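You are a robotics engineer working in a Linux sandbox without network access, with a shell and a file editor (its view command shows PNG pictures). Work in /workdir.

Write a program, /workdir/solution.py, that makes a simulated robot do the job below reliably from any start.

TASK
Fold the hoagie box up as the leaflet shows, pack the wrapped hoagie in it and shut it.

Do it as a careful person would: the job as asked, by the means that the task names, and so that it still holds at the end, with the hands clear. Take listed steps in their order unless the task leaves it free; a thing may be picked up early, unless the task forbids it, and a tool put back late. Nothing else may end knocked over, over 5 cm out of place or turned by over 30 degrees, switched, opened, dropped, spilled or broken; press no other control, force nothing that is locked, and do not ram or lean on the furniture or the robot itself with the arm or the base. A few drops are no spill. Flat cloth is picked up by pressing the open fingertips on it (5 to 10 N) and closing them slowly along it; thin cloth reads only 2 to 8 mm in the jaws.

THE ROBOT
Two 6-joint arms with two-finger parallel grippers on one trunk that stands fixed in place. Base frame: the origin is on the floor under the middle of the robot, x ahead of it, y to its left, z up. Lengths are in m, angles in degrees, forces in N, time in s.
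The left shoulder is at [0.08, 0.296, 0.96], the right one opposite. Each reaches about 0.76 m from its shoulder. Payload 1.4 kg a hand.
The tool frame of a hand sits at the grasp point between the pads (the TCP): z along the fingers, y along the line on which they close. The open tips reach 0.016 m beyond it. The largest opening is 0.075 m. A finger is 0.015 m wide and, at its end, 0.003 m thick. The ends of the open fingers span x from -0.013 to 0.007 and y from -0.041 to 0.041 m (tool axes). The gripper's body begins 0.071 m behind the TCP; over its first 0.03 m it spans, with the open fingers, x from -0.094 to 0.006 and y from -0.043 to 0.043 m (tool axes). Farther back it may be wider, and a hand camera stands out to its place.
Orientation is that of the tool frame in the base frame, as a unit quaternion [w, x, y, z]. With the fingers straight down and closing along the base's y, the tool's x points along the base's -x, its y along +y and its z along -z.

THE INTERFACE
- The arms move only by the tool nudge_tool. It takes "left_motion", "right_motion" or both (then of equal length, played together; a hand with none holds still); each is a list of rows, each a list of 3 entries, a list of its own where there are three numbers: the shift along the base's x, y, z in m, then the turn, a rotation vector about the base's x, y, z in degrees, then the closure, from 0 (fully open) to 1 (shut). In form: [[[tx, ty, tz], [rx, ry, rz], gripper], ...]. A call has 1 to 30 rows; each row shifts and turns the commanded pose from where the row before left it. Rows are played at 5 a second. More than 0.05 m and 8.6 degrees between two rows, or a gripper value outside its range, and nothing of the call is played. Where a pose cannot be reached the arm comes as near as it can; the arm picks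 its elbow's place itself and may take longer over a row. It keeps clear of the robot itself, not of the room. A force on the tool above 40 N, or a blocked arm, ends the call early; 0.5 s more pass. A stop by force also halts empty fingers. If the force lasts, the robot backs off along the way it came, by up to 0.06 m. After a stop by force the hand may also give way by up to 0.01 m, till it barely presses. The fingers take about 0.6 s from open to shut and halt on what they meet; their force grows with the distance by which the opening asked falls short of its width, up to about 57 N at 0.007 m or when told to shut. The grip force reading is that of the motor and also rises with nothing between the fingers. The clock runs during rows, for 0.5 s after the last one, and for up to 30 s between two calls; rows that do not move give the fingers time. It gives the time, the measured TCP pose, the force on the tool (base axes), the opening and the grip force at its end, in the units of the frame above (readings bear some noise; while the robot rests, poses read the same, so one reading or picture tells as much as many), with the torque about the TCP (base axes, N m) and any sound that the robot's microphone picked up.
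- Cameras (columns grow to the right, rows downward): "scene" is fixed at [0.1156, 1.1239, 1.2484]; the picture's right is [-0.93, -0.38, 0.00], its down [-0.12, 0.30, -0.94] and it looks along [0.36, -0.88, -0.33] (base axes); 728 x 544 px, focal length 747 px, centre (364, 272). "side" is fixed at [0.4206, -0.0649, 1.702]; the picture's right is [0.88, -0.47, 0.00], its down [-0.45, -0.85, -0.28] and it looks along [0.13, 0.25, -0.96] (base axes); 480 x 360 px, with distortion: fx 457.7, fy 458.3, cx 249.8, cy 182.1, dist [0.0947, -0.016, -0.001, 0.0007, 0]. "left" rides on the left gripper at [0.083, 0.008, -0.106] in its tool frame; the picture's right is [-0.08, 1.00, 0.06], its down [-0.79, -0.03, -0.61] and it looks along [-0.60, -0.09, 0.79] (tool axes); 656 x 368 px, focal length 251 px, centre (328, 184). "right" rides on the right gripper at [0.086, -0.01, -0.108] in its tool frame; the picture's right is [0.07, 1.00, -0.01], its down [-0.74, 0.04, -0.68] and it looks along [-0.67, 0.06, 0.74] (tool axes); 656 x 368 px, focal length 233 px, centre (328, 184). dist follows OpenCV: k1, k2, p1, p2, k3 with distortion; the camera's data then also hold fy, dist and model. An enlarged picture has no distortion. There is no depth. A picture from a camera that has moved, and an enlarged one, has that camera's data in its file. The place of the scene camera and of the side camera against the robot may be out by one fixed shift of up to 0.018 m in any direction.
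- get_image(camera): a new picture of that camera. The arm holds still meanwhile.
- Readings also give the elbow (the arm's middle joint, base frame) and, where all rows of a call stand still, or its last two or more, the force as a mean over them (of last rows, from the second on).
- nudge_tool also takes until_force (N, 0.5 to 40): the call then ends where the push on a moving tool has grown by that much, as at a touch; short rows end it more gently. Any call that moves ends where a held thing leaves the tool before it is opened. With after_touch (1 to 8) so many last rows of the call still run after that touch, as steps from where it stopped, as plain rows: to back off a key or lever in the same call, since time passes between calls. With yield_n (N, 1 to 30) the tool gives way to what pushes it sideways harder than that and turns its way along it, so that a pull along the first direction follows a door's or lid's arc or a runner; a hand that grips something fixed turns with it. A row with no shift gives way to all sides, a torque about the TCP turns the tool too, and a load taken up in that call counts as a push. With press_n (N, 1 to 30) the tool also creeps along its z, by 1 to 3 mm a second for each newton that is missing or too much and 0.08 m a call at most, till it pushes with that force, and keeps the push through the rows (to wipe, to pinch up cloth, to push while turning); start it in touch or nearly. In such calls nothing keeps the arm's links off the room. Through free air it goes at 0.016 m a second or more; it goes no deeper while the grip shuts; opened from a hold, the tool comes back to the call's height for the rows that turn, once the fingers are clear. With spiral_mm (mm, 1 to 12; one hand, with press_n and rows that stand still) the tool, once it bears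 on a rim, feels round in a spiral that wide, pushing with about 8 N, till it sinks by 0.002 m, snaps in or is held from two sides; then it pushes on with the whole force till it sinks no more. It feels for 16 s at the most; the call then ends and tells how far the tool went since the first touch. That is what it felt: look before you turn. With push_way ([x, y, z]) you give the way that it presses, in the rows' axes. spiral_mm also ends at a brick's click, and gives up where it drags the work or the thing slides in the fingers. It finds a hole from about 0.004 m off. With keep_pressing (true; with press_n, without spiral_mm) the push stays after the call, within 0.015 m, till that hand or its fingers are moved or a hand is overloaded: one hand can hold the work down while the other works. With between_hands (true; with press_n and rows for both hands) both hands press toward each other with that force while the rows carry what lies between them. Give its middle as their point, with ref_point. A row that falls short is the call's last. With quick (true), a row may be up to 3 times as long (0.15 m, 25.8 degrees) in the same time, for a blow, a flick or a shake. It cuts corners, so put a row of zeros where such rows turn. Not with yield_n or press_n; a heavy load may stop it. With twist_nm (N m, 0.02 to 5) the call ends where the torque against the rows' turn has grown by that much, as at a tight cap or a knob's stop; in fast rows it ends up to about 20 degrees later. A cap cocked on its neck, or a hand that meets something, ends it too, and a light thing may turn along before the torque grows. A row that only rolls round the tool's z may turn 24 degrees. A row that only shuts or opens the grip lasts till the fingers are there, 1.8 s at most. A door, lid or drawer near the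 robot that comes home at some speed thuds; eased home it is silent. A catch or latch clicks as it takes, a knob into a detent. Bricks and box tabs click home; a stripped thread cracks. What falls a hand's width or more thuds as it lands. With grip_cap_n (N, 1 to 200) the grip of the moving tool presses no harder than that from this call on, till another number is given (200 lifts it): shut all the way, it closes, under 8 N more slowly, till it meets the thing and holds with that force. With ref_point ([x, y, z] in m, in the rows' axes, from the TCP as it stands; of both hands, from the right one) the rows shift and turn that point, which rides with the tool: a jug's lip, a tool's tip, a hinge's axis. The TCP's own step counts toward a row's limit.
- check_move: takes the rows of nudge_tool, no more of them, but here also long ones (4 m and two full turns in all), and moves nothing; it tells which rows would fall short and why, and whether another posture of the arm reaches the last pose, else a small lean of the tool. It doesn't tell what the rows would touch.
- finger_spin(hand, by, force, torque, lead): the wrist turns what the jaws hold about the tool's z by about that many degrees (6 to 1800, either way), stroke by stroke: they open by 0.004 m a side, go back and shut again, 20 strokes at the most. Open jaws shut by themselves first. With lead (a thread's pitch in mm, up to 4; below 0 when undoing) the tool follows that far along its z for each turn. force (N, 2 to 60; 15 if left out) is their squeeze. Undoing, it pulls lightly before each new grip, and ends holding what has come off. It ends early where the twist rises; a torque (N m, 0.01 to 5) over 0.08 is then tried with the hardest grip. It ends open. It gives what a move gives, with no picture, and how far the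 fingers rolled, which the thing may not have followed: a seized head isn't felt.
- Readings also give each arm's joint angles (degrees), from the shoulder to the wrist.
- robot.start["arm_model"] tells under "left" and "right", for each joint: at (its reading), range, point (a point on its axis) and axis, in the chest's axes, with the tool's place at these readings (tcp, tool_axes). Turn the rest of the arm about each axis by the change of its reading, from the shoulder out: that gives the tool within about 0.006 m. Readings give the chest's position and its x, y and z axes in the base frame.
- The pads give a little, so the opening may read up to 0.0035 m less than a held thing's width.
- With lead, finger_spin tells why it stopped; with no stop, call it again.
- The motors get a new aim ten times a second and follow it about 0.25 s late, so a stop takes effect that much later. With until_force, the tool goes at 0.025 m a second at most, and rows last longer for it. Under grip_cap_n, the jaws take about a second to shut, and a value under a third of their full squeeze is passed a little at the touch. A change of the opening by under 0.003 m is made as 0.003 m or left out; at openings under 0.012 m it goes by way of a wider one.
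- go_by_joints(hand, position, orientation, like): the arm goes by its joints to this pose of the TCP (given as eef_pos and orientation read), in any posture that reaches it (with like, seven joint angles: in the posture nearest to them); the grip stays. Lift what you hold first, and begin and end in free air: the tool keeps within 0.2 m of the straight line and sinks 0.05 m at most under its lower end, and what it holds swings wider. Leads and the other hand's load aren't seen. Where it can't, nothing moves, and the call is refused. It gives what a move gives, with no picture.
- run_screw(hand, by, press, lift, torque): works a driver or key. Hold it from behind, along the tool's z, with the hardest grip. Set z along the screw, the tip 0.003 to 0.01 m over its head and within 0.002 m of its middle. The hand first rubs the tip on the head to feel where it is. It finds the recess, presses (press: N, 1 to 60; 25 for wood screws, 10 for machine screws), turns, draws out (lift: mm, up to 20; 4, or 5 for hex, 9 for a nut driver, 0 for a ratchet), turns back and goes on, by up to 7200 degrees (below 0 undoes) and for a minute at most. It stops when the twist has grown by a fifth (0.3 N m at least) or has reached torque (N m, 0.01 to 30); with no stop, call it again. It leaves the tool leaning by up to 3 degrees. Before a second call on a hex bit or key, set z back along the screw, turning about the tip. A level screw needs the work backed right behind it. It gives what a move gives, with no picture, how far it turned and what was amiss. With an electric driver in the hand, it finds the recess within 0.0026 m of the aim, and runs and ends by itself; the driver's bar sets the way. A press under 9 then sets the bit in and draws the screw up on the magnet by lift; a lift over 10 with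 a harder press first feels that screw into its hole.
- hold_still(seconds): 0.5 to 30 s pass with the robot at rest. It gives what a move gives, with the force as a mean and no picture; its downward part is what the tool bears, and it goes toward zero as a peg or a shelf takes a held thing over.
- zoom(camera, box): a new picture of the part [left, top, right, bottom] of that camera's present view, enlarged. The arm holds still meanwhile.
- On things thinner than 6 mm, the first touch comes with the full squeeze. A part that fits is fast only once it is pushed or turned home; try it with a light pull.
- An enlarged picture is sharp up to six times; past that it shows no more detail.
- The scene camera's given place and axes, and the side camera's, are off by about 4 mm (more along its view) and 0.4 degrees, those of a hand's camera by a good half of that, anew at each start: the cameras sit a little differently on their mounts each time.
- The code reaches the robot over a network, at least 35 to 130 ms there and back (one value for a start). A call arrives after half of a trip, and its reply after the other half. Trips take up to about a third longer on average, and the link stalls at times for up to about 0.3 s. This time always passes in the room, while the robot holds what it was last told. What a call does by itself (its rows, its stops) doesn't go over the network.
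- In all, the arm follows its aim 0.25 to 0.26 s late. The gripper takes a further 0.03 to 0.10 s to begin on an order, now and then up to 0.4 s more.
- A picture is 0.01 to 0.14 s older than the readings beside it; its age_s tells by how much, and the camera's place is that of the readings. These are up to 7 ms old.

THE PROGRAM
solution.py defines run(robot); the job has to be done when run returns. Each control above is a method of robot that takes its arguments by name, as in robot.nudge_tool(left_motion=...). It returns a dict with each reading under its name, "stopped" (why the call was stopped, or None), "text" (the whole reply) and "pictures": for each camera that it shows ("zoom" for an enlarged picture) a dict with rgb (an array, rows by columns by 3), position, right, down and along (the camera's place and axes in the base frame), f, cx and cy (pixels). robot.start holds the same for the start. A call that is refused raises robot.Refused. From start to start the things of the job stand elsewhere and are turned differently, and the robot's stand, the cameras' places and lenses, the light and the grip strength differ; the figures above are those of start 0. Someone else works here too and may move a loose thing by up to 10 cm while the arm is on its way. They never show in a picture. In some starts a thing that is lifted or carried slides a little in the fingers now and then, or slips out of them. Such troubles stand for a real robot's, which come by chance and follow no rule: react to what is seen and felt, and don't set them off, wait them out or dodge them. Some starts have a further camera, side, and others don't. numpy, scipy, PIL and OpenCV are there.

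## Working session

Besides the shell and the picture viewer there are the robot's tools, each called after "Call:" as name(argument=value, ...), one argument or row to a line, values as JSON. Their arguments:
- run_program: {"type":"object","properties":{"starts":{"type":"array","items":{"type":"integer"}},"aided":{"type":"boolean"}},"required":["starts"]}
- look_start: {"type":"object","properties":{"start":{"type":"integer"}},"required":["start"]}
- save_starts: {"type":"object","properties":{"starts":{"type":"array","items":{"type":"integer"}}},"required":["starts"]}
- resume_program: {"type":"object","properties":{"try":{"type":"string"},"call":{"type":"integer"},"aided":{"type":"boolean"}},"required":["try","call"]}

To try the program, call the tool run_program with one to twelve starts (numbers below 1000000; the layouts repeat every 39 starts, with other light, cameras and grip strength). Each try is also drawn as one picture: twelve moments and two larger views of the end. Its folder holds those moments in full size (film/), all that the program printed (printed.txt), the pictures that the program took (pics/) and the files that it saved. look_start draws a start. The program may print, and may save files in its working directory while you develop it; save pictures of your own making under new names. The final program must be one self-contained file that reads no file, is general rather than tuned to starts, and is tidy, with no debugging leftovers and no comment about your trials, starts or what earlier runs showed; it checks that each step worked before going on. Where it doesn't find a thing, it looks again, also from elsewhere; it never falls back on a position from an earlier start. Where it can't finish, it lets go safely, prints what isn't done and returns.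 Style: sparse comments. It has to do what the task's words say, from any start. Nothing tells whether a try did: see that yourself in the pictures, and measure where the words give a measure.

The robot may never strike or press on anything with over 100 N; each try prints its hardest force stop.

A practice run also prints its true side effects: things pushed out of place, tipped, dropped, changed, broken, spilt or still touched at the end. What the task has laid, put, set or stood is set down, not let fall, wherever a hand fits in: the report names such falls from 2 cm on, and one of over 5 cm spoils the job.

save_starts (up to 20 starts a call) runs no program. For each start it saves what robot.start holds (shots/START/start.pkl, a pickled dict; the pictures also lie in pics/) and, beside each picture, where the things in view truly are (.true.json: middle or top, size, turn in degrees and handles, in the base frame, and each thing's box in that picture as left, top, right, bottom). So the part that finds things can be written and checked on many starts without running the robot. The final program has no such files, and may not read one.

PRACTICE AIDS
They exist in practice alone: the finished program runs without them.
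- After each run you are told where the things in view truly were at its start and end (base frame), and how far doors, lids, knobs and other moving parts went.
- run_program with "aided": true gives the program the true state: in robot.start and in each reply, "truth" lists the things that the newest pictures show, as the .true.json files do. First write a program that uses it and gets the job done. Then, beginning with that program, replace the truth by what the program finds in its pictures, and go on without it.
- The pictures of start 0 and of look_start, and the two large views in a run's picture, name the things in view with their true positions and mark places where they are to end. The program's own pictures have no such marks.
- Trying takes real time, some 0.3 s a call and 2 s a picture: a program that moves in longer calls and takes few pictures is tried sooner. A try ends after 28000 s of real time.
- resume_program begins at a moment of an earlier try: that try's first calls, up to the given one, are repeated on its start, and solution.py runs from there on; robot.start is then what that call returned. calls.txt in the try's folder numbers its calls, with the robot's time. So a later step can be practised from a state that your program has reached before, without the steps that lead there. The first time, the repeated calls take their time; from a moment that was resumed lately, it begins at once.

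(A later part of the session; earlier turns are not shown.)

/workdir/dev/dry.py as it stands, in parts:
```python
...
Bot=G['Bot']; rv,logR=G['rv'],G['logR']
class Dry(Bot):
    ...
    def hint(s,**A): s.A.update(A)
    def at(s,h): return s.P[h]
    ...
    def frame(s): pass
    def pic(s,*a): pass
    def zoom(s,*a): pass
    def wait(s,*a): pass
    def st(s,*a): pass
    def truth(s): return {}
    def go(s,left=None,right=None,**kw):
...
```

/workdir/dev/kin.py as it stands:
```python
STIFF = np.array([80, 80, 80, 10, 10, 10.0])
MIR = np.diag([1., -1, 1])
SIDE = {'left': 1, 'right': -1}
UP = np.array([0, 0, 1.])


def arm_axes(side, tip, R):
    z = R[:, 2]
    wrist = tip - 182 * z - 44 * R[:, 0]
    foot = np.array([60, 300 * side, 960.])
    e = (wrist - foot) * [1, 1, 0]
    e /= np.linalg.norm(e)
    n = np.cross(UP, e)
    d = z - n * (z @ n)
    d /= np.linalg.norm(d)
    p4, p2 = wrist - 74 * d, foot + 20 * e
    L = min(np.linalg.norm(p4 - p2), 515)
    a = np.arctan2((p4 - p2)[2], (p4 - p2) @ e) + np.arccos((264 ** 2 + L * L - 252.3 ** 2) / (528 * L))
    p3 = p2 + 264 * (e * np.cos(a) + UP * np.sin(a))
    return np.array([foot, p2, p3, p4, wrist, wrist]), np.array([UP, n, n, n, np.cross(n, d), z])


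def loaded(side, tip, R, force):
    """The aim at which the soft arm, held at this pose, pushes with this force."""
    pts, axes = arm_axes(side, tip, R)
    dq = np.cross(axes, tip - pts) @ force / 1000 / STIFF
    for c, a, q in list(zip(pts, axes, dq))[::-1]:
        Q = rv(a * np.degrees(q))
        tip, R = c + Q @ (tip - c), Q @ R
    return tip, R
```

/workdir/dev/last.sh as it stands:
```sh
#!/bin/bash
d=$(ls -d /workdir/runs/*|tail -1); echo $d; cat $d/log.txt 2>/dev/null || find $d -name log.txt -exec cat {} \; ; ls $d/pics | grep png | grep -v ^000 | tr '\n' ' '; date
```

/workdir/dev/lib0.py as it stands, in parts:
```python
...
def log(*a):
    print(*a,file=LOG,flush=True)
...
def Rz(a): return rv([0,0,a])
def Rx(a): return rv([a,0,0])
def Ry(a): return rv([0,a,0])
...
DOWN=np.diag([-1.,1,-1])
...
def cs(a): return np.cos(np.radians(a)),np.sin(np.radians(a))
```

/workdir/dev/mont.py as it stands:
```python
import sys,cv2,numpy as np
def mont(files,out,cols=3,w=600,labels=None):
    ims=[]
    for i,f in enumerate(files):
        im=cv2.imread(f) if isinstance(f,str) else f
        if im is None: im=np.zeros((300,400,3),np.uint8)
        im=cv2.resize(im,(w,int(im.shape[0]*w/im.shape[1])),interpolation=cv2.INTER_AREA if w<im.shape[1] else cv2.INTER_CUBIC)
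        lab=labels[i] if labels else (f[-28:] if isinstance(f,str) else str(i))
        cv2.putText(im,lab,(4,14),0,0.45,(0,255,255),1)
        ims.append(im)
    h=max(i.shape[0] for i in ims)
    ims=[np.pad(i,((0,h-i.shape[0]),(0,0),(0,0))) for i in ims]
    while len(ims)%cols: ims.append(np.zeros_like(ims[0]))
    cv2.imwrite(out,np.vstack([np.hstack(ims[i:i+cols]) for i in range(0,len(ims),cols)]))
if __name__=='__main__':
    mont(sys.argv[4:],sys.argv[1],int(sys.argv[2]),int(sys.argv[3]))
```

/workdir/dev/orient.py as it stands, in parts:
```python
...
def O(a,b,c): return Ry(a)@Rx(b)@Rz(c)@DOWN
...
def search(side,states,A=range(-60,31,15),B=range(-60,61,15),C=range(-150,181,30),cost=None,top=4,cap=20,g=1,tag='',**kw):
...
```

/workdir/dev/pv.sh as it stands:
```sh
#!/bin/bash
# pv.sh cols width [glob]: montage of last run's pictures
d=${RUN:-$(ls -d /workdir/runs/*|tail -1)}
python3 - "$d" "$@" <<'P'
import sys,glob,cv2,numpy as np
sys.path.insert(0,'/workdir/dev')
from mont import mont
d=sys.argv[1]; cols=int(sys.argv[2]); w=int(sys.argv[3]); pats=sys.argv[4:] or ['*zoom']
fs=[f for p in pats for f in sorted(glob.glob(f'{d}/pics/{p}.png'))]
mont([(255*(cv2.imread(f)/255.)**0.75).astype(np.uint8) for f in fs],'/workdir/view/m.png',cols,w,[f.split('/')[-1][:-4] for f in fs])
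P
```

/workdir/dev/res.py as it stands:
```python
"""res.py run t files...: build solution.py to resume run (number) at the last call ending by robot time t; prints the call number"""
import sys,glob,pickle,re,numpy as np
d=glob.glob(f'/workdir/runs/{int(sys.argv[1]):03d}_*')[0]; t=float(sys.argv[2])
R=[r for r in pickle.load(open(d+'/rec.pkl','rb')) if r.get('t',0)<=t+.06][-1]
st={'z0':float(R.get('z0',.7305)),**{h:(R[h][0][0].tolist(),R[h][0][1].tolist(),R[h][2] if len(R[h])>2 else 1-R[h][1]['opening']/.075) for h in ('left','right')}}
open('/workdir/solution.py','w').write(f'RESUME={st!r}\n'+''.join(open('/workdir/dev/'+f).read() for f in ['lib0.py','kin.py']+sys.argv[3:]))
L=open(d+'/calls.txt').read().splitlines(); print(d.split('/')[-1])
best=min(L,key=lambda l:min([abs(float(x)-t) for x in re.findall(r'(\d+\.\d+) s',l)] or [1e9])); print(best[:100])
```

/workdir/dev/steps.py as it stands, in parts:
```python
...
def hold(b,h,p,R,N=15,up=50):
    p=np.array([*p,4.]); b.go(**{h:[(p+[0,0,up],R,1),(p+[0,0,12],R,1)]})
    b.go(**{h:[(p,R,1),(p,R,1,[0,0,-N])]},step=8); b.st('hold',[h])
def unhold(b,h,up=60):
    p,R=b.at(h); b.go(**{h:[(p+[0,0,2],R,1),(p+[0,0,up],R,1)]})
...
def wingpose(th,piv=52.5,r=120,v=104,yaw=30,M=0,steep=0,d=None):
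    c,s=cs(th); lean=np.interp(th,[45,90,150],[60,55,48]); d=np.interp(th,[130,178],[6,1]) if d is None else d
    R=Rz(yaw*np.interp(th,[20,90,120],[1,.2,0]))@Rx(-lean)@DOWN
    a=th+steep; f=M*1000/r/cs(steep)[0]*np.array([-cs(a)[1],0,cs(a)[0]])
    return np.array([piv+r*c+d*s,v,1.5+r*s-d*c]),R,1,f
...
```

Call:
resume_program(
  try="030_start10",
  call=41,
  aided=true,
)

```text
start 10: the program ran to its end; ended at 96 s after 25 calls; force stops 0; side effects: hoagie box right inner is still touched; picture: runs/032_start10/film.png
truly, at the start (base frame, m): hoagie box middle [0.439, 0.093, 0.732], turned -92.0 degrees; wrapped hoagie middle [0.616, -0.139, 0.753], turned -10.0 degrees; hoagie box inside top [0.443, 0.093, 0.733], turned -92.0 degrees; hoagie box right front ear middle [0.353, -0.04, 0.732], turned to -0.0 degrees (shut 90.0, open 0.0); hoagie box right inner wall middle [0.432, -0.12, 0.732], turned to 0.0 degrees (shut 90.0, open 0.0); hoagie box right wall top middle [0.433, -0.087, 0.732], turned to 0.0 degrees (shut 90.0, open 0.0); hoagie box right outer wall middle [0.435, -0.053, 0.732], turned to 0.0 degrees (shut 90.0, open 0.0); hoagie box left front ear middle [0.362, 0.231, 0.732], turned to -0.0 degrees (shut 90.0, open 0.0); hoagie box front wall middle [0.357, 0.096, 0.732], turned to -0.0 degrees (shut 90.0, open 0.0); hoagie box left outer wall middle [0.444, 0.24, 0.732], turned to -0.0 degrees (shut 90.0, open 0.0); hoagie box right back ear middle [0.516, -0.045, 0.732], turned to 0.0 degrees (shut 90.0, open 0.0); hoagie box left wall top middle [0.445, 0.273, 0.732], turned to 0.0 degrees (shut 90.0, open 0.0); hoagie box left inner wall middle [0.446, 0.307, 0.732], turned to 0.0 degrees (shut 90.0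, open 0.0); hoagie box left back ear middle [0.525, 0.226, 0.732], turned to 0.0 degrees (shut 90.0, open 0.0); hoagie box back wall middle [0.522, 0.09, 0.732], turned to -0.0 degrees (shut 90.0, open 0.0); hoagie box right lid wing middle [0.6, -0.039, 0.732], turned to 0.0 degrees (shut 90.0, open 0.0)
truly, at the end (base frame, m): hoagie box middle [0.408, 0.092, 0.732], turned -91.0 degrees; wrapped hoagie middle [0.616, -0.139, 0.753], turned -10.0 degrees; hoagie box inside top [0.412, 0.092, 0.733], turned -91.0 degrees; hoagie box right wall top middle [0.406, -0.089, 0.732], turned to -0.5 degrees (shut 90.0, open 0.0); hoagie box right inner wall middle [0.405, -0.122, 0.732], turned to 0.5 degrees (shut 90.0, open 0.0); hoagie box right outer wall middle [0.406, -0.055, 0.732], turned to 0.0 degrees (shut 90.0, open 0.0); hoagie box right back ear middle [0.465, -0.044, 0.76], turned to -6.4 degrees (shut 90.0, open 0.0); hoagie box left back ear middle [0.468, 0.226, 0.76], turned to -6.4 degrees (shut 90.0, open 0.0); hoagie box right front ear middle [0.325, -0.043, 0.733], turned to 1.3 degrees (shut 90.0, open 0.0); hoagie box left lid wing middle [0.449, 0.215, 0.841], turned to 30.4 degrees (shut 90.0, open 0.0); hoagie box lid middle [0.459, 0.091, 0.843], turned to 16.1 degrees (shut 90.0, open 0.0); hoagie box back wall middle [0.464, 0.091, 0.762], turned to 83.5 degrees (shut 90.0, open 0.0); hoagie box right lid wing middle [0.457, -0.036, 0.843], turned to 0.0 degrees (shut 90.0, open 0.0); hoagie box left outer wall middle [0.41, 0.238, 0.732], turned to 0.1 degrees (shut 90.0, open 0.0); hoagie box tuck flap middle [0.446, 0.091, 0.919], turned to -0.0 degrees (shut 90.0, open 0.0); hoagie box left wall top middle [0.41, 0.272, 0.732], turned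 to -0.1 degrees (shut 90.0, open 0.0)
truly, parts that move: hoagie box right front ear turns from 90 (shut) to 0 (open) degrees: -0 at the start, -0 to 1.3 on the way, 1.3 at the end; hoagie box right inner wall turns from 90 (shut) to 0 (open) degrees: 0 at the start, 0 to 0.9 on the way, 0.5 at the end; hoagie box right wall top turns from 90 (shut) to 0 (open) degrees: 0 at the start, -0.5 to 0.7 on the way, -0.5 at the end; hoagie box right outer wall turns from 90 (shut) to 0 (open) degrees: 0 at the start, -0.1 to 1.6 on the way, 0 at the end; hoagie box left front ear turns from 90 (shut) to 0 (open) degrees: -0 at the start, -0 to -0 on the way, 0 at the end; hoagie box front wall turns from 90 (shut) to 0 (open) degrees: -0 at the start, -0 to 0.9 on the way, 0.9 at the end; hoagie box left outer wall turns from 90 (shut) to 0 (open) degrees: -0 at the start, -0 to 0.2 on the way, 0.1 at the end; hoagie box right back ear turns from 90 (shut) to 0 (open) degrees: 0 at the start, -20.3 to 0.1 on the way, -6.4 at the end
```

```bash
cd /workdir && dev/last.sh | grep -v drag | cut -c1-200
```

```text
/workdir/runs/032_start10
hold t77.9 R[-7 -190 -0] d[-60 -65 -66] f[-1 -1 25] | Lid=1.1 lw=30.4 | box[0 -1 1] y-93 t0
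under t79.9 L[134 97 62] d[-2 -1 1] f[3 2 -1] | B=55.1 Lid=1.1 lw=34.1 | box[0 -1 1] y-93 t0
105 t83.0 L[28 95 94] d[-13 0 1] f[4 1 -0] | B=103.6 Lid=1.1 lw=30.4 | box[-9 0 1] y-91 t0
120 t84.0 L[3 96 87] d[-11 1 -4] f[3 1 0] | B=120.4 Lid=2.0 lw=30.4 | box[-9 0 1] y-91 t0
128 t84.8 L[-10 97 80] d[-9 1 -5] f[4 1 1] | B=129.9 Lid=2.3 lw=30.4 | box[-9 0 1] y-91 t0
136 t85.7 L[-18 97 73] d[-12 2 -8] f[4 2 1] | B=135.2 Lid=4.8 lw=30.4 | box[-9 0 1] y-91 t0
144 t86.5 L[-23 96 68] d[-16 4 -14] f[6 3 3] | B=138.2 Lid=8.7 lbe=-3.2 rbe=-3.2 lw=30.4 | box[-9 0 1] y-91 t0
152 t87.3 L[-27 96 61] d[-18 4 -20] f[3 1 7] | B=140.8 Lid=14.1 lbe=-7.2 rbe=-7.2 lw=30.4 | box[-9 0 1] y-91 t0
160 t88.2 L[-30 96 54] d[-19 5 -27] f[0 2 9] | B=143.0 Lid=22.5 lbe=-12.4 rbe=-12.4 lw=30.4 | box[-9 0 1] y-91 t0
168 t89.0 L[-32 96 44] d[-18 5 -32] f[2 3 10] | Lid=35.4 lbe=-19.6 rbe=-19.6 lw=30.4 | box[-9 0 1] y-91 t0
150 t91.0 | B=142.9 Lid=23.4 lbe=-19.6 rbe=-19.6 lw=30.4 | box[-9 0 1] y-91 t0
130 t92.1 | B=124.8 Lid=19.1 lbe=-6.4 rbe=-6.4 lw=30.4 | box[-9 0 1] y-91 t0
110 t93.2 | B=105.3 Lid=17.5 lbe=-6.4 rbe=-6.4 lw=30.4 | box[-9 0 1] y-91 t0
90 t94.2 | B=83.8 Lid=16.1 lbe=-6.4 rbe=-6.4 lw=30.4 | box[-9 0 1] y-91 t0
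70 t95.3 | B=83.5 Lid=16.1 lbe=-6.4 rbe=-6.4 lw=30.4 | box[-9 0 1] y-91 t0
50 t96.3 | B=83.5 Lid=16.1 lbe=-6.4 rbe=-6.4 lw=30.4 | box[-9 0 1] y-91 t0
057_side.png 073_side.png 074_scene.png 075_left.png 076_right.png 077_scene.png 078_zoom.png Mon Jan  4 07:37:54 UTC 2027
```

```bash
cd /workdir
cat > /tmp/a.py <<'E'
import sys; sys.path.insert(0,'/workdir/dev')
from orient import *
for p in ((-40,-95,3),(-40,-50,3),(-40,0,3),(-72,-50,3),(-72,0,3)):
  search(-1,[(p,dict(B=f)) for f in (141,130,115)],tag=p,cost=lambda R:15*(1+R[2,2]),near=30,skip=('ro','rt','ri','rfe','F'),A=range(-65,-19,15),B=range(-15,61,15),C=range(-60,166,15),cap=30)
E
time python3 /tmp/a.py
```

```text
(-40, -95, 3) (-50,15,90) T 10 s5 | (-50,30,105) rw 11 s5 | (-50,30,90) T 10 s4 | (-50,0,90) arm/T 8 s3
(-40, -50, 3) (-50,15,90) T 10 s5 | (-50,30,105) Lid 11 s4 | (-50,0,90) arm/T 9 s4 | (-50,30,90) T 10 s4
(-40, 0, 3) (-50,0,90) arm/T 10 s5 | (-50,15,90) T 10 s5 | (-50,30,105) Lid 11 s4 | (-50,30,90) T 10 s4
(-72, -50, 3) (-35,45,120) F 16 s10 | (-35,45,105) table 14 s8 | (-35,30,105) T 10 s6 | (-35,30,120) stand 9 s5
(-72, 0, 3) (-35,30,105) T 10 s6 | (-35,45,105) rfe 11 s5 | (-35,15,105) T 8 s5 | (-35,-15,90) T 7 s4
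real	0m20.498s
user	0m20.589s
sys	0m0.040s
```

```bash
cd /workdir && cat > dev/e13.py <<'E'
def back(b,B0):
    L=lambda t,**k:wingpose(t,**{'r':92,'v':98,'yaw':22,**k}); b.hint(B=B0)
    hold(b,'right',(-36,-15),O(-46,20,95),16,up=90)
    b.go(left=[L(B0+20,v=200),L(B0-10,v=180,r=80),L(B0-10)]); b.st('under',['left'])
    b.go(left=[L(t,M=.3) for t in np.linspace(B0,130,9)],step=20); b.st('130',['left'],need='B')
    b.go(left=[L(142,M=.75)],step=10); b.st('142',['left'],need='B'); S=78
    b.zoom([0,0,60],150)
    b.go(left=[L(t,M=.3*max(t-S,0)/(135-S)) for t in np.linspace(135,S-15,6)]+[L(S-15,v=185,r=120)],step=20); b.st('off',[],need='B'); b.hint(B=S)
    unhold(b,'right')
def fgrip(tilt,phi,g=1,r=36,v=-45,lean=20,N=0):
    (c,s),(C,S)=cs(tilt),cs(phi)
    return np.array([52.5-105*c-r*C,v,1.5+105*s+r*S]),O(phi-90,lean,90),g,np.array([0,0,-N])
def tipF(b,B0):
    L=lambda t,**k:wingpose(t,**{'r':172,'v':75,'yaw':34,'d':-7,**k}); T=23
    b.go(left=[L(B0+15,v=190,r=185),L(B0+15)],right=[fgrip(T,50,.1,r=120)]); b.go(left=[L(t) for t in (B0-15,46)]); b.st('tipped',['left'])
    q=fgrip(T,T); R=fgrip(0,50)[1]
    b.go(right=[(fgrip(T,T+10,r=85)[0],R,.1),(q[0],R,.1)],step=15); b.zoom([0,0,60],150)
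    b.go(right=[(q[0],R,1)]); b.st('pinch',['right']); log(b.r['right_opening'])
    b.go(left=[L(B0,v=130,r=200),([30,230,170],O(-15,-40,0),1)])
    b.go(right=[fgrip(12,60,N=3),fgrip(4,72,N=3),fgrip(0,85,N=5),fgrip(0,98,N=5)],step=12); b.st('F90',['right'],need='F'); b.zoom([0,0,60],150)
    b.go(right=[fgrip(0,68),fgrip(0,68,.4)]); b.go(right=fgrip(0,68,.4,r=100)); b.st('off',[])
def frontpose(t,M=0,r=48,v=-60):
    c,s=cs(t); d=np.interp(t,[20,90,175],[10,4,0])
    R=O(np.interp(t,[40,100],[-28,-15]),38,100)
    return np.array([-52.5-r*c-d*s,v,1.5+r*s-d*c]),R,1,M*1000/r*np.array([s,0,c])
def front(b,F0):
    P=frontpose; q=P(F0-12); b.hint(F=F0)
    hold(b,'left',(28,50),O(-12,-20,-90),24,up=80)
    b.go(right=[(q[0]+[-20,-10,70],q[1],1),(q[0]+[-20,-10,0],q[1],1),q]); b.st('under',['right'])
    b.go(right=[P(t,M=.3) for t in np.linspace(F0,130,6)],step=12); b.st('130',['right'],need='F'); S=86
    b.go(right=[P(141,M=.55)],step=12); b.st('141',['right'],need='F')
    b.zoom([0,0,60],120)
    b.go(right=[P(t,M=.3*max(t-S,0)/(135-S)) for t in np.linspace(135,S-20,6)],step=12); q=P(S-20); b.hint(F=S)
    b.go(right=[(q[0]+[-15,-20,60],q[1],1)]); b.st('off',[])
    p,R=b.at('left'); b.go(left=[(p+[0,0,2],R,1),(p+[-20,10,80],R,1)]); b.st('done',[],need='FB')
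def walls(b):
    b.go(left=([60,220,110],wingpose(30)[1],1))
    back(b,17)
    tipF(b,78); b.pic('side'); b.frame()
    front(b,52)
def run(robot):
    b=Bot(robot); b.pic('side'); b.frame()
    walls(b)
E
for x in .40 .44; do echo $x; python3 dev/dry.py $x .09 0 '(b.go(left=wing(35)),walls(b))' steps.py e13.py; done; python3 dev/res.py 30 46.9 steps.py e13.py
```

```text
.40
.44
030_start10
29 46.9 s nudge_toolTraceback (most recent call last):
  File "/workdir/dev/dry.py", line 60, in <module>
    b=Dry(); eval(sys.argv[4],G,{'b':b})
             ~~~~^^^^^^^^^^^^^^^^^^^^^^^
  File "<string>", line 1, in <module>
  File "<string>", line 229, in walls
  File "<string>", line 196, in back
TypeError: Dry.st() got an unexpected keyword argument 'need'
Traceback (most recent call last):
  File "/workdir/dev/dry.py", line 60, in <module>
    b=Dry(); eval(sys.argv[4],G,{'b':b})
             ~~~~^^^^^^^^^^^^^^^^^^^^^^^
  File "<string>", line 1, in <module>
  File "<string>", line 229, in walls
  File "<string>", line 196, in back
TypeError: Dry.st() got an unexpected keyword argument 'need'
```

```bash
cd /workdir && sed -i 's/def st(s,\*a): pass/def st(s,*a,**k): pass/' dev/dry.py; for x in .40 .44; do echo $x; python3 dev/dry.py $x .09 0 '(b.go(left=wing(35)),walls(b))' steps.py e13.py; done
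```

```text
.40
12 tipF 17 [R body/stand 20 @1.0]
.44
8 back 8 [L reach 2 @7.0]
10 tipF 15 [L j4 -86 @1.0]
```

Call:
resume_program(
  try="030_start10",
  call=29,
  aided=true,
)

```text
start 10: the program ran to its end; ended at 110 s after 31 calls; force stops 0; side effects: none; picture: runs/033_start10/film.png
truly, at the start (base frame, m): hoagie box middle [0.439, 0.093, 0.732], turned -92.0 degrees; wrapped hoagie middle [0.616, -0.139, 0.753], turned -10.0 degrees; hoagie box inside top [0.443, 0.093, 0.733], turned -92.0 degrees; hoagie box right front ear middle [0.353, -0.04, 0.732], turned to -0.0 degrees (shut 90.0, open 0.0); hoagie box right inner wall middle [0.432, -0.12, 0.732], turned to 0.0 degrees (shut 90.0, open 0.0); hoagie box right wall top middle [0.433, -0.087, 0.732], turned to 0.0 degrees (shut 90.0, open 0.0); hoagie box right outer wall middle [0.435, -0.053, 0.732], turned to 0.0 degrees (shut 90.0, open 0.0); hoagie box left front ear middle [0.362, 0.231, 0.732], turned to -0.0 degrees (shut 90.0, open 0.0); hoagie box front wall middle [0.357, 0.096, 0.732], turned to -0.0 degrees (shut 90.0, open 0.0); hoagie box left outer wall middle [0.444, 0.24, 0.732], turned to -0.0 degrees (shut 90.0, open 0.0); hoagie box right back ear middle [0.516, -0.045, 0.732], turned to 0.0 degrees (shut 90.0, open 0.0); hoagie box left wall top middle [0.445, 0.273, 0.732], turned to 0.0 degrees (shut 90.0, open 0.0); hoagie box left inner wall middle [0.446, 0.307, 0.732], turned to 0.0 degrees (shut 90.0, open 0.0); hoagie box left back ear middle [0.525, 0.226, 0.732], turned to 0.0 degrees (shut 90.0, open 0.0); hoagie box back wall middle [0.522, 0.09, 0.732], turned to -0.0 degrees (shut 90.0, open 0.0); hoagie box right lid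 wing middle [0.6, -0.039, 0.732], turned to 0.0 degrees (shut 90.0, open 0.0)
truly, at the end (base frame, m): hoagie box middle [0.438, 0.091, 0.732], turned -80.0 degrees; wrapped hoagie middle [0.616, -0.139, 0.753], turned -10.0 degrees; hoagie box inside top [0.442, 0.092, 0.733], turned -80.0 degrees; hoagie box left front ear middle [0.354, 0.214, 0.759], turned to -1.4 degrees (shut 90.0, open 0.0); hoagie box left lid wing middle [0.512, 0.229, 0.836], turned to 29.5 degrees (shut 90.0, open 0.0); hoagie box left back ear middle [0.481, 0.236, 0.757], turned to -0.9 degrees (shut 90.0, open 0.0); hoagie box front wall middle [0.377, 0.08, 0.76], turned to 71.2 degrees (shut 90.0, open 0.0); hoagie box left outer wall middle [0.413, 0.235, 0.732], turned to 0.0 degrees (shut 90.0, open 0.0); hoagie box back wall middle [0.504, 0.102, 0.759], turned to 61.8 degrees (shut 90.0, open 0.0); hoagie box right front ear middle [0.4, -0.053, 0.759], turned to -1.4 degrees (shut 90.0, open 0.0); hoagie box lid middle [0.542, 0.109, 0.83], turned to -0.2 degrees (shut 90.0, open 0.0); hoagie box left wall top middle [0.408, 0.269, 0.732], turned to 0.1 degrees (shut 90.0, open 0.0); hoagie box left inner wall middle [0.402, 0.301, 0.732], turned to -0.0 degrees (shut 90.0, open 0.0); hoagie box tuck flap middle [0.579, 0.115, 0.899], turned to -0.0 degrees (shut 90.0, open 0.0); hoagie box right outer wall middle [0.463, -0.053, 0.732], turned to 0.0 degrees (shut 90.0, open 0.0); hoagie box right wall top middle [0.469, -0.087, 0.732], turned to 0.2 degrees (shut 90.0, open 0.0)
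truly, parts that move: hoagie box right front ear turns from 90 (shut) to 0 (open) degrees: -0 at the start, -2.7 to 1.5 on the way, -1.4 at the end; hoagie box right inner wall turns from 90 (shut) to 0 (open) degrees: 0 at the start, 0 to 0 on the way, 0 at the end; hoagie box right wall top turns from 90 (shut) to 0 (open) degrees: 0 at the start, 0 to 0.2 on the way, 0.2 at the end; hoagie box right outer wall turns from 90 (shut) to 0 (open) degrees: 0 at the start, 0 to 1.5 on the way, 0 at the end; hoagie box left front ear turns from 90 (shut) to 0 (open) degrees: -0 at the start, -2.7 to 0.1 on the way, -1.4 at the end; hoagie box front wall turns from 90 (shut) to 0 (open) degrees: -0 at the start, -8.7 to 136.1 on the way, 71.2 at the end; hoagie box left outer wall turns from 90 (shut) to 0 (open) degrees: -0 at the start, -0 to 0.4 on the way, 0 at the end; hoagie box right back ear turns from 90 (shut) to 0 (open) degrees: 0 at the start, -1 to 0.1 on the way, -0.9 at the end
```

```bash
cd /workdir && dev/last.sh | grep -v drag | cut -c1-200; dev/pv.sh 4 400
```

```text
/workdir/runs/033_start10
hold t55.4 R[-40 -14 3] d[-51 -66 -82] f[0 0 16] | B=17.1 lw=29.4 | box[-2 -0 1] y-92 t0
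under t58.3 L[151 111 14] d[-6 -13 -7] f[2 5 1] | B=17.0 lw=33.5 | box[-2 -0 1] y-92 t0
130 t62.7 L[-0 108 66] d[-16 -7 1] f[6 3 -1] | B=129.6 Lid=1.3 lw=30.8 | box[-9 2 1] y-89 t0
142 t64.3 L[-11 108 55] d[-38 -1 -16] f[4 2 6] | B=139.9 Lid=1.6 lbe=-10.1 lw=31.4 | box[-9 2 1] y-89 t0
off t68.7 | B=71.1 Lid=1.3 lw=29.7 | box[-9 2 1] y-89 t0
tipped t75.6 L[166 73 133] d[1 2 -3] f[-4 -1 1] | B=63.7 Lid=0.6 lw=29.6 | box[-3 2 22] y-90 t23
pinch t79.3 R[-74 -44 64] d[-3 -1 -7] f[-2 -0 3] | F=25.1 B=60.6 Lid=-0.2 lw=29.5 | box[-2 4 19] y-89 t21
0.0024
F90 t84.4 R[-48 -44 37] d[-6 -12 -17] f[-5 -2 6] | F=94.3 B=60.8 Lid=-0.2 lw=29.5 | box[3 3 3] y-89 t1
off t87.6 | F=46.1 B=61.0 Lid=-0.2 lw=29.5 | box[4 3 1] y-88 t0
hold t95.4 L[21 54 -1] d[-91 39 -52] f[1 -1 22] | F=46.1 B=61.0 Lid=-0.2 lw=29.5 | box[0 0 1] y-88 t0
under t97.7 R[-96 -61 29] d[2 1 -3] f[-2 -1 0] | F=46.1 B=61.0 Lid=-0.2 lw=29.5 | box[0 0 1] y-88 t0
130 t101.7 R[-12 -62 50] d[8 -11 -13] f[-4 -1 3] | F=117.3 B=61.8 Lid=-0.2 lw=29.5 | box[15 -4 1] y-80 t0
141 t103.0 R[0 -64 38] d[1 -28 -25] f[-7 -1 8] | F=136.1 B=61.8 Lid=-0.2 lfe=-2.2 rfe=-2.2 lw=29.5 | box[15 -4 1] y-80 t0
off t107.7 | F=71.2 B=61.8 Lid=-0.2 lw=29.5 | box[15 -4 1] y-80 t0
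done t110.1 | F=71.2 B=61.8 Lid=-0.2 lw=29.5 | box[15 -4 1] y-80 t0
040_side.png 050_scene.png 051_zoom.png 059_zoom.png 064_zoom.png 067_side.png 076_zoom.png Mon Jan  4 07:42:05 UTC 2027
```

View /workdir/view/m.png

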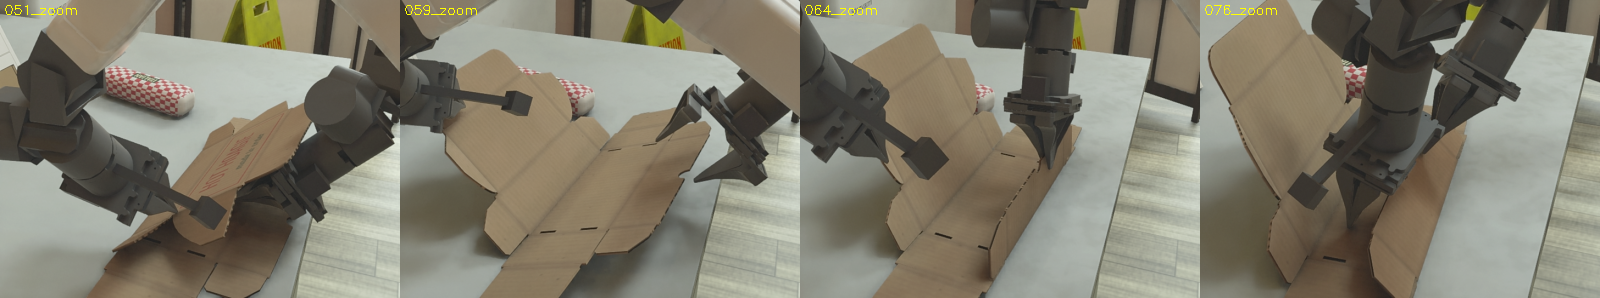

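```bash
cd /workdir && ls && ls dev && cat dev/lib0.py
```

```text
__pycache__
dev
pics
runs
shots
solution.py
start0
view
dry.py
e1.py
e10.py
e11.py
e12.py
e13.py
e14.py
e2.py
e3.py
e4.py
e5.py
e6.py
e7.py
e8.py
e9.py
geo.py
kin.py
last.sh
lay2.py
layout.py
lib0.py
mk.sh
model.py
mont.py
orient.py
pv.sh
rect.py
res.py
stats.py
steps.py
import numpy as np, json, pickle
from scipy.spatial.transform import Rotation as Rot
LOG=open('log.txt','w')
def log(*a):
    print(*a,file=LOG,flush=True)
np.set_printoptions(formatter={'float_kind':lambda x:'%.0f'%x},linewidth=200)
def rv(v): return Rot.from_rotvec(np.radians(v)).as_matrix()
def Rz(a): return rv([0,0,a])
def Rx(a): return rv([a,0,0])
def Ry(a): return rv([0,a,0])
def q2R(q): return Rot.from_quat([q[1],q[2],q[3],q[0]]).as_matrix()
def logR(R): return np.degrees(Rot.from_matrix(R).as_rotvec())
DOWN=np.diag([-1.,1,-1])
def proj(cam,P):
    P=np.asarray(P,float)-np.array(cam['position'])
    return np.stack([cam['cx']+cam['f']*(P@cam['right'])/(P@cam['along']),cam['cy']+cam['f']*(P@cam['down'])/(P@cam['along'])],-1)
SH={'front wall':'F','back wall':'B','lid':'Lid','tuck flap':'T','left front ear':'lfe','right front ear':'rfe','left back ear':'lbe','right back ear':'rbe','left outer wall':'lo','right outer wall':'ro','left wall top':'lt','right wall top':'rt','left inner wall':'li','right inner wall':'ri','left lid wing':'lw','right lid wing':'rw'}
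REC=[]
class Bot:
    """poses are fingertip poses in mm in the box frame (z=0 table)"""
    def __init__(s,robot):
        s.robot=robot; s.r=robot.start; s.cmd={}; s.g={}
        s.scene=robot.start['pictures'].get('scene') if robot.start.get('pictures') else None
        for h in ('left','right'):
            s.cmd[h]=(np.array(s.r[h+'_eef_pos']),q2R(s.r[h+'_orientation'])); s.g[h]=float(np.clip(1-s.r[h+'_opening']/0.075,0,1))
        s.off={'left':np.zeros(3),'right':np.zeros(3)}
        s.z0=None
        if 'RESUME' in globals():
            s.z0=RESUME['z0']
            for h in SIDE: s.cmd[h]=tuple(map(np.array,RESUME[h][:2])); s.g[h]=RESUME[h][2]
        s.frame()
    def truth(s): return {t['name'].replace('hoagie box ',''):t for t in s.r.get('truth',[])}
    def frame(s):
        T=s.truth()
        if 'hoagie box' not in T:
            s.r={**s.r,**s.robot.get_image(camera='scene')}; T=s.truth()
        b=T['hoagie box']; s.o=np.array(b['centre'])-[0,0,0.0015]; y=b['yaw']+90
        pv=[T[k+' outer wall']['pivot'] for k in ('left','right') if k+' outer wall' in T]
        if len(pv)==2: d=np.subtract(*pv); y=np.degrees(np.arctan2(-d[0],d[1]))
        s.F=Rz((y+90)%180-90)
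        if s.z0 is None: s.z0=s.o[2]
        s.o[2]=s.z0
    def W(s,h,p,R):
        R=s.F@R; return s.o+s.F@(np.array(p,float)+s.off[h])/1000-R[:,2]*0.016,R
    def B(s,h,p,R): return s.F.T@(p+R[:,2]*0.016-s.o)*1000-s.off[h],s.F.T@R
    def at(s,h): return s.B(h,np.array(s.r[h+'_eef_pos']),q2R(s.r[h+'_orientation']))
    def aim(s,h): return s.B(h,*s.cmd[h])
    def sync(s,h): s.cmd[h]=(np.array(s.r[h+'_eef_pos']),q2R(s.r[h+'_orientation']))
    def go(s,left=None,right=None,step=25,turn=8,free=0,**kw):
        ways={h:w if isinstance(w,list) else [w] for h,w in (('left',left),('right',right)) if w is not None}
        n=max(len(w) for w in ways.values()); rows={h:[] for h in ways}
        for i in range(n):
            seg={}; k=1
            for h,w in ways.items():
                p,R,*g=w[min(i,len(w)-1)]
                p0,R0=s.cmd[h]
                if p is None: p=s.aim(h)[0]
                if R is None: R=s.aim(h)[1]
                p,R=s.W(h,p,R)
                if len(g)>1:
                    p,R=loaded(SIDE[h],p*1000+16*R[:,2],R,s.F@np.array(g[1],float)); p=p/1000-.016*R[:,2]
                g=g[0] if g else s.g[h]
                a=logR(R@R0.T); t0=p0+R0[:,2]*.016; t1=p+R[:,2]*.016
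                k=max(k,int(np.ceil(np.linalg.norm(t1-t0)*1000/step)),int(np.ceil(np.linalg.norm(a)/turn)))
                seg[h]=(t0,t1,R0,a,g); s.cmd[h]=(p,R); s.g[h]=g
            for h,(t0,t1,R0,a,g) in seg.items():
                P=[t0+(t1-t0)*j/k-(rv(a*j/k)@R0)[:,2]*.016 for j in range(k+1)]
                rows[h]+=[[(P[j+1]-P[j]).tolist(),(a/k).tolist(),float(g)] for j in range(k)]
        N=len(next(iter(rows.values())))
        for i in range(0,N,30):
            s.r=s.robot.nudge_tool(**{h+'_motion':r[i:i+30] for h,r in rows.items()},**kw)
            for k in s.r:
                if 'out of reach' in k: log('   SHORT',k[:5],s.r[k][:150]); s.sync(k.split()[0])
            if s.r['stopped']:
                log('   STOP',s.r['stopped'])
                for h in rows: s.sync(h)
                break
        REC.append({'t':s.r['t'],'z0':s.z0,**{h:(s.cmd[h],{k[len(h)+1:]:v for k,v in s.r.items() if k.startswith(h+'_')},s.g[h]) for h in SIDE}}); pickle.dump(REC,open('rec.pkl','wb'))
        return s.r
    def rel(s,h,d,**kw):
        p,R=s.aim(h); return s.go(**{h:(p+np.array(d,float),R)},**kw)
    def hint(s,**A): pass
    def wait(s,t=0.5): s.r=s.robot.hold_still(seconds=t)
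    def st(s,tag,hands=('left','right'),need=()):
        for cam in ('side','scene','left','right'):
            if all(k in s.truth() for k,v in SH.items() if v in need): break
            s.pic(cam)
        T=s.truth(); o=f"{tag} t{s.r['t']:.1f}"
        for h in hands: o+=f" {h[0].upper()}{s.at(h)[0]} d{s.aim(h)[0]-s.at(h)[0]} f{s.F.T@s.r[h+'_contact_force']}"
        o+=' | '+' '.join(f"{v}={T[k]['now']:.1f}" for k,v in SH.items() if k in T and abs(T[k]['now'])>=(1.5 if v!='Lid' else .2))
        if 'hoagie box' in T:
            b=T['hoagie box']; o+=f" | box{s.F.T@(np.array(b['centre'])-s.o)*1000} y{b['yaw']:.0f} t{b['tilt']}"
        for k in s.r:
            if 'sound' in k or 'heard' in k: o+=f' {k}:{s.r[k]}'
        log(o)
    def zoom(s,p,w=90,cam='scene'):
        if s.scene is None: s.scene=s.robot.get_image(camera='scene')['pictures']['scene']
        c=proj(s.scene,s.o+s.F@np.array(p,float)/1000)
        c=np.clip(c,[w*4/3,w],[728-w*4/3,544-w])
        s.robot.zoom(camera=cam,box=[int(c[0]-w*4/3),int(c[1]-w),int(c[0]+w*4/3),int(c[1]+w)])
    def pic(s,cam='scene'):
        s.r={**s.r,**s.robot.get_image(camera=cam)}; return s.r['pictures'][cam]

def radial(side,p,lean,yaw=0):
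    a=np.degrees(np.arctan2(p[1]-300*side,p[0]-60))
    return rv(np.array([np.sin(np.radians(a)),-np.cos(np.radians(a)),0])*lean)@Rz(a+yaw)@DOWN
def cs(a): return np.cos(np.radians(a)),np.sin(np.radians(a))
```

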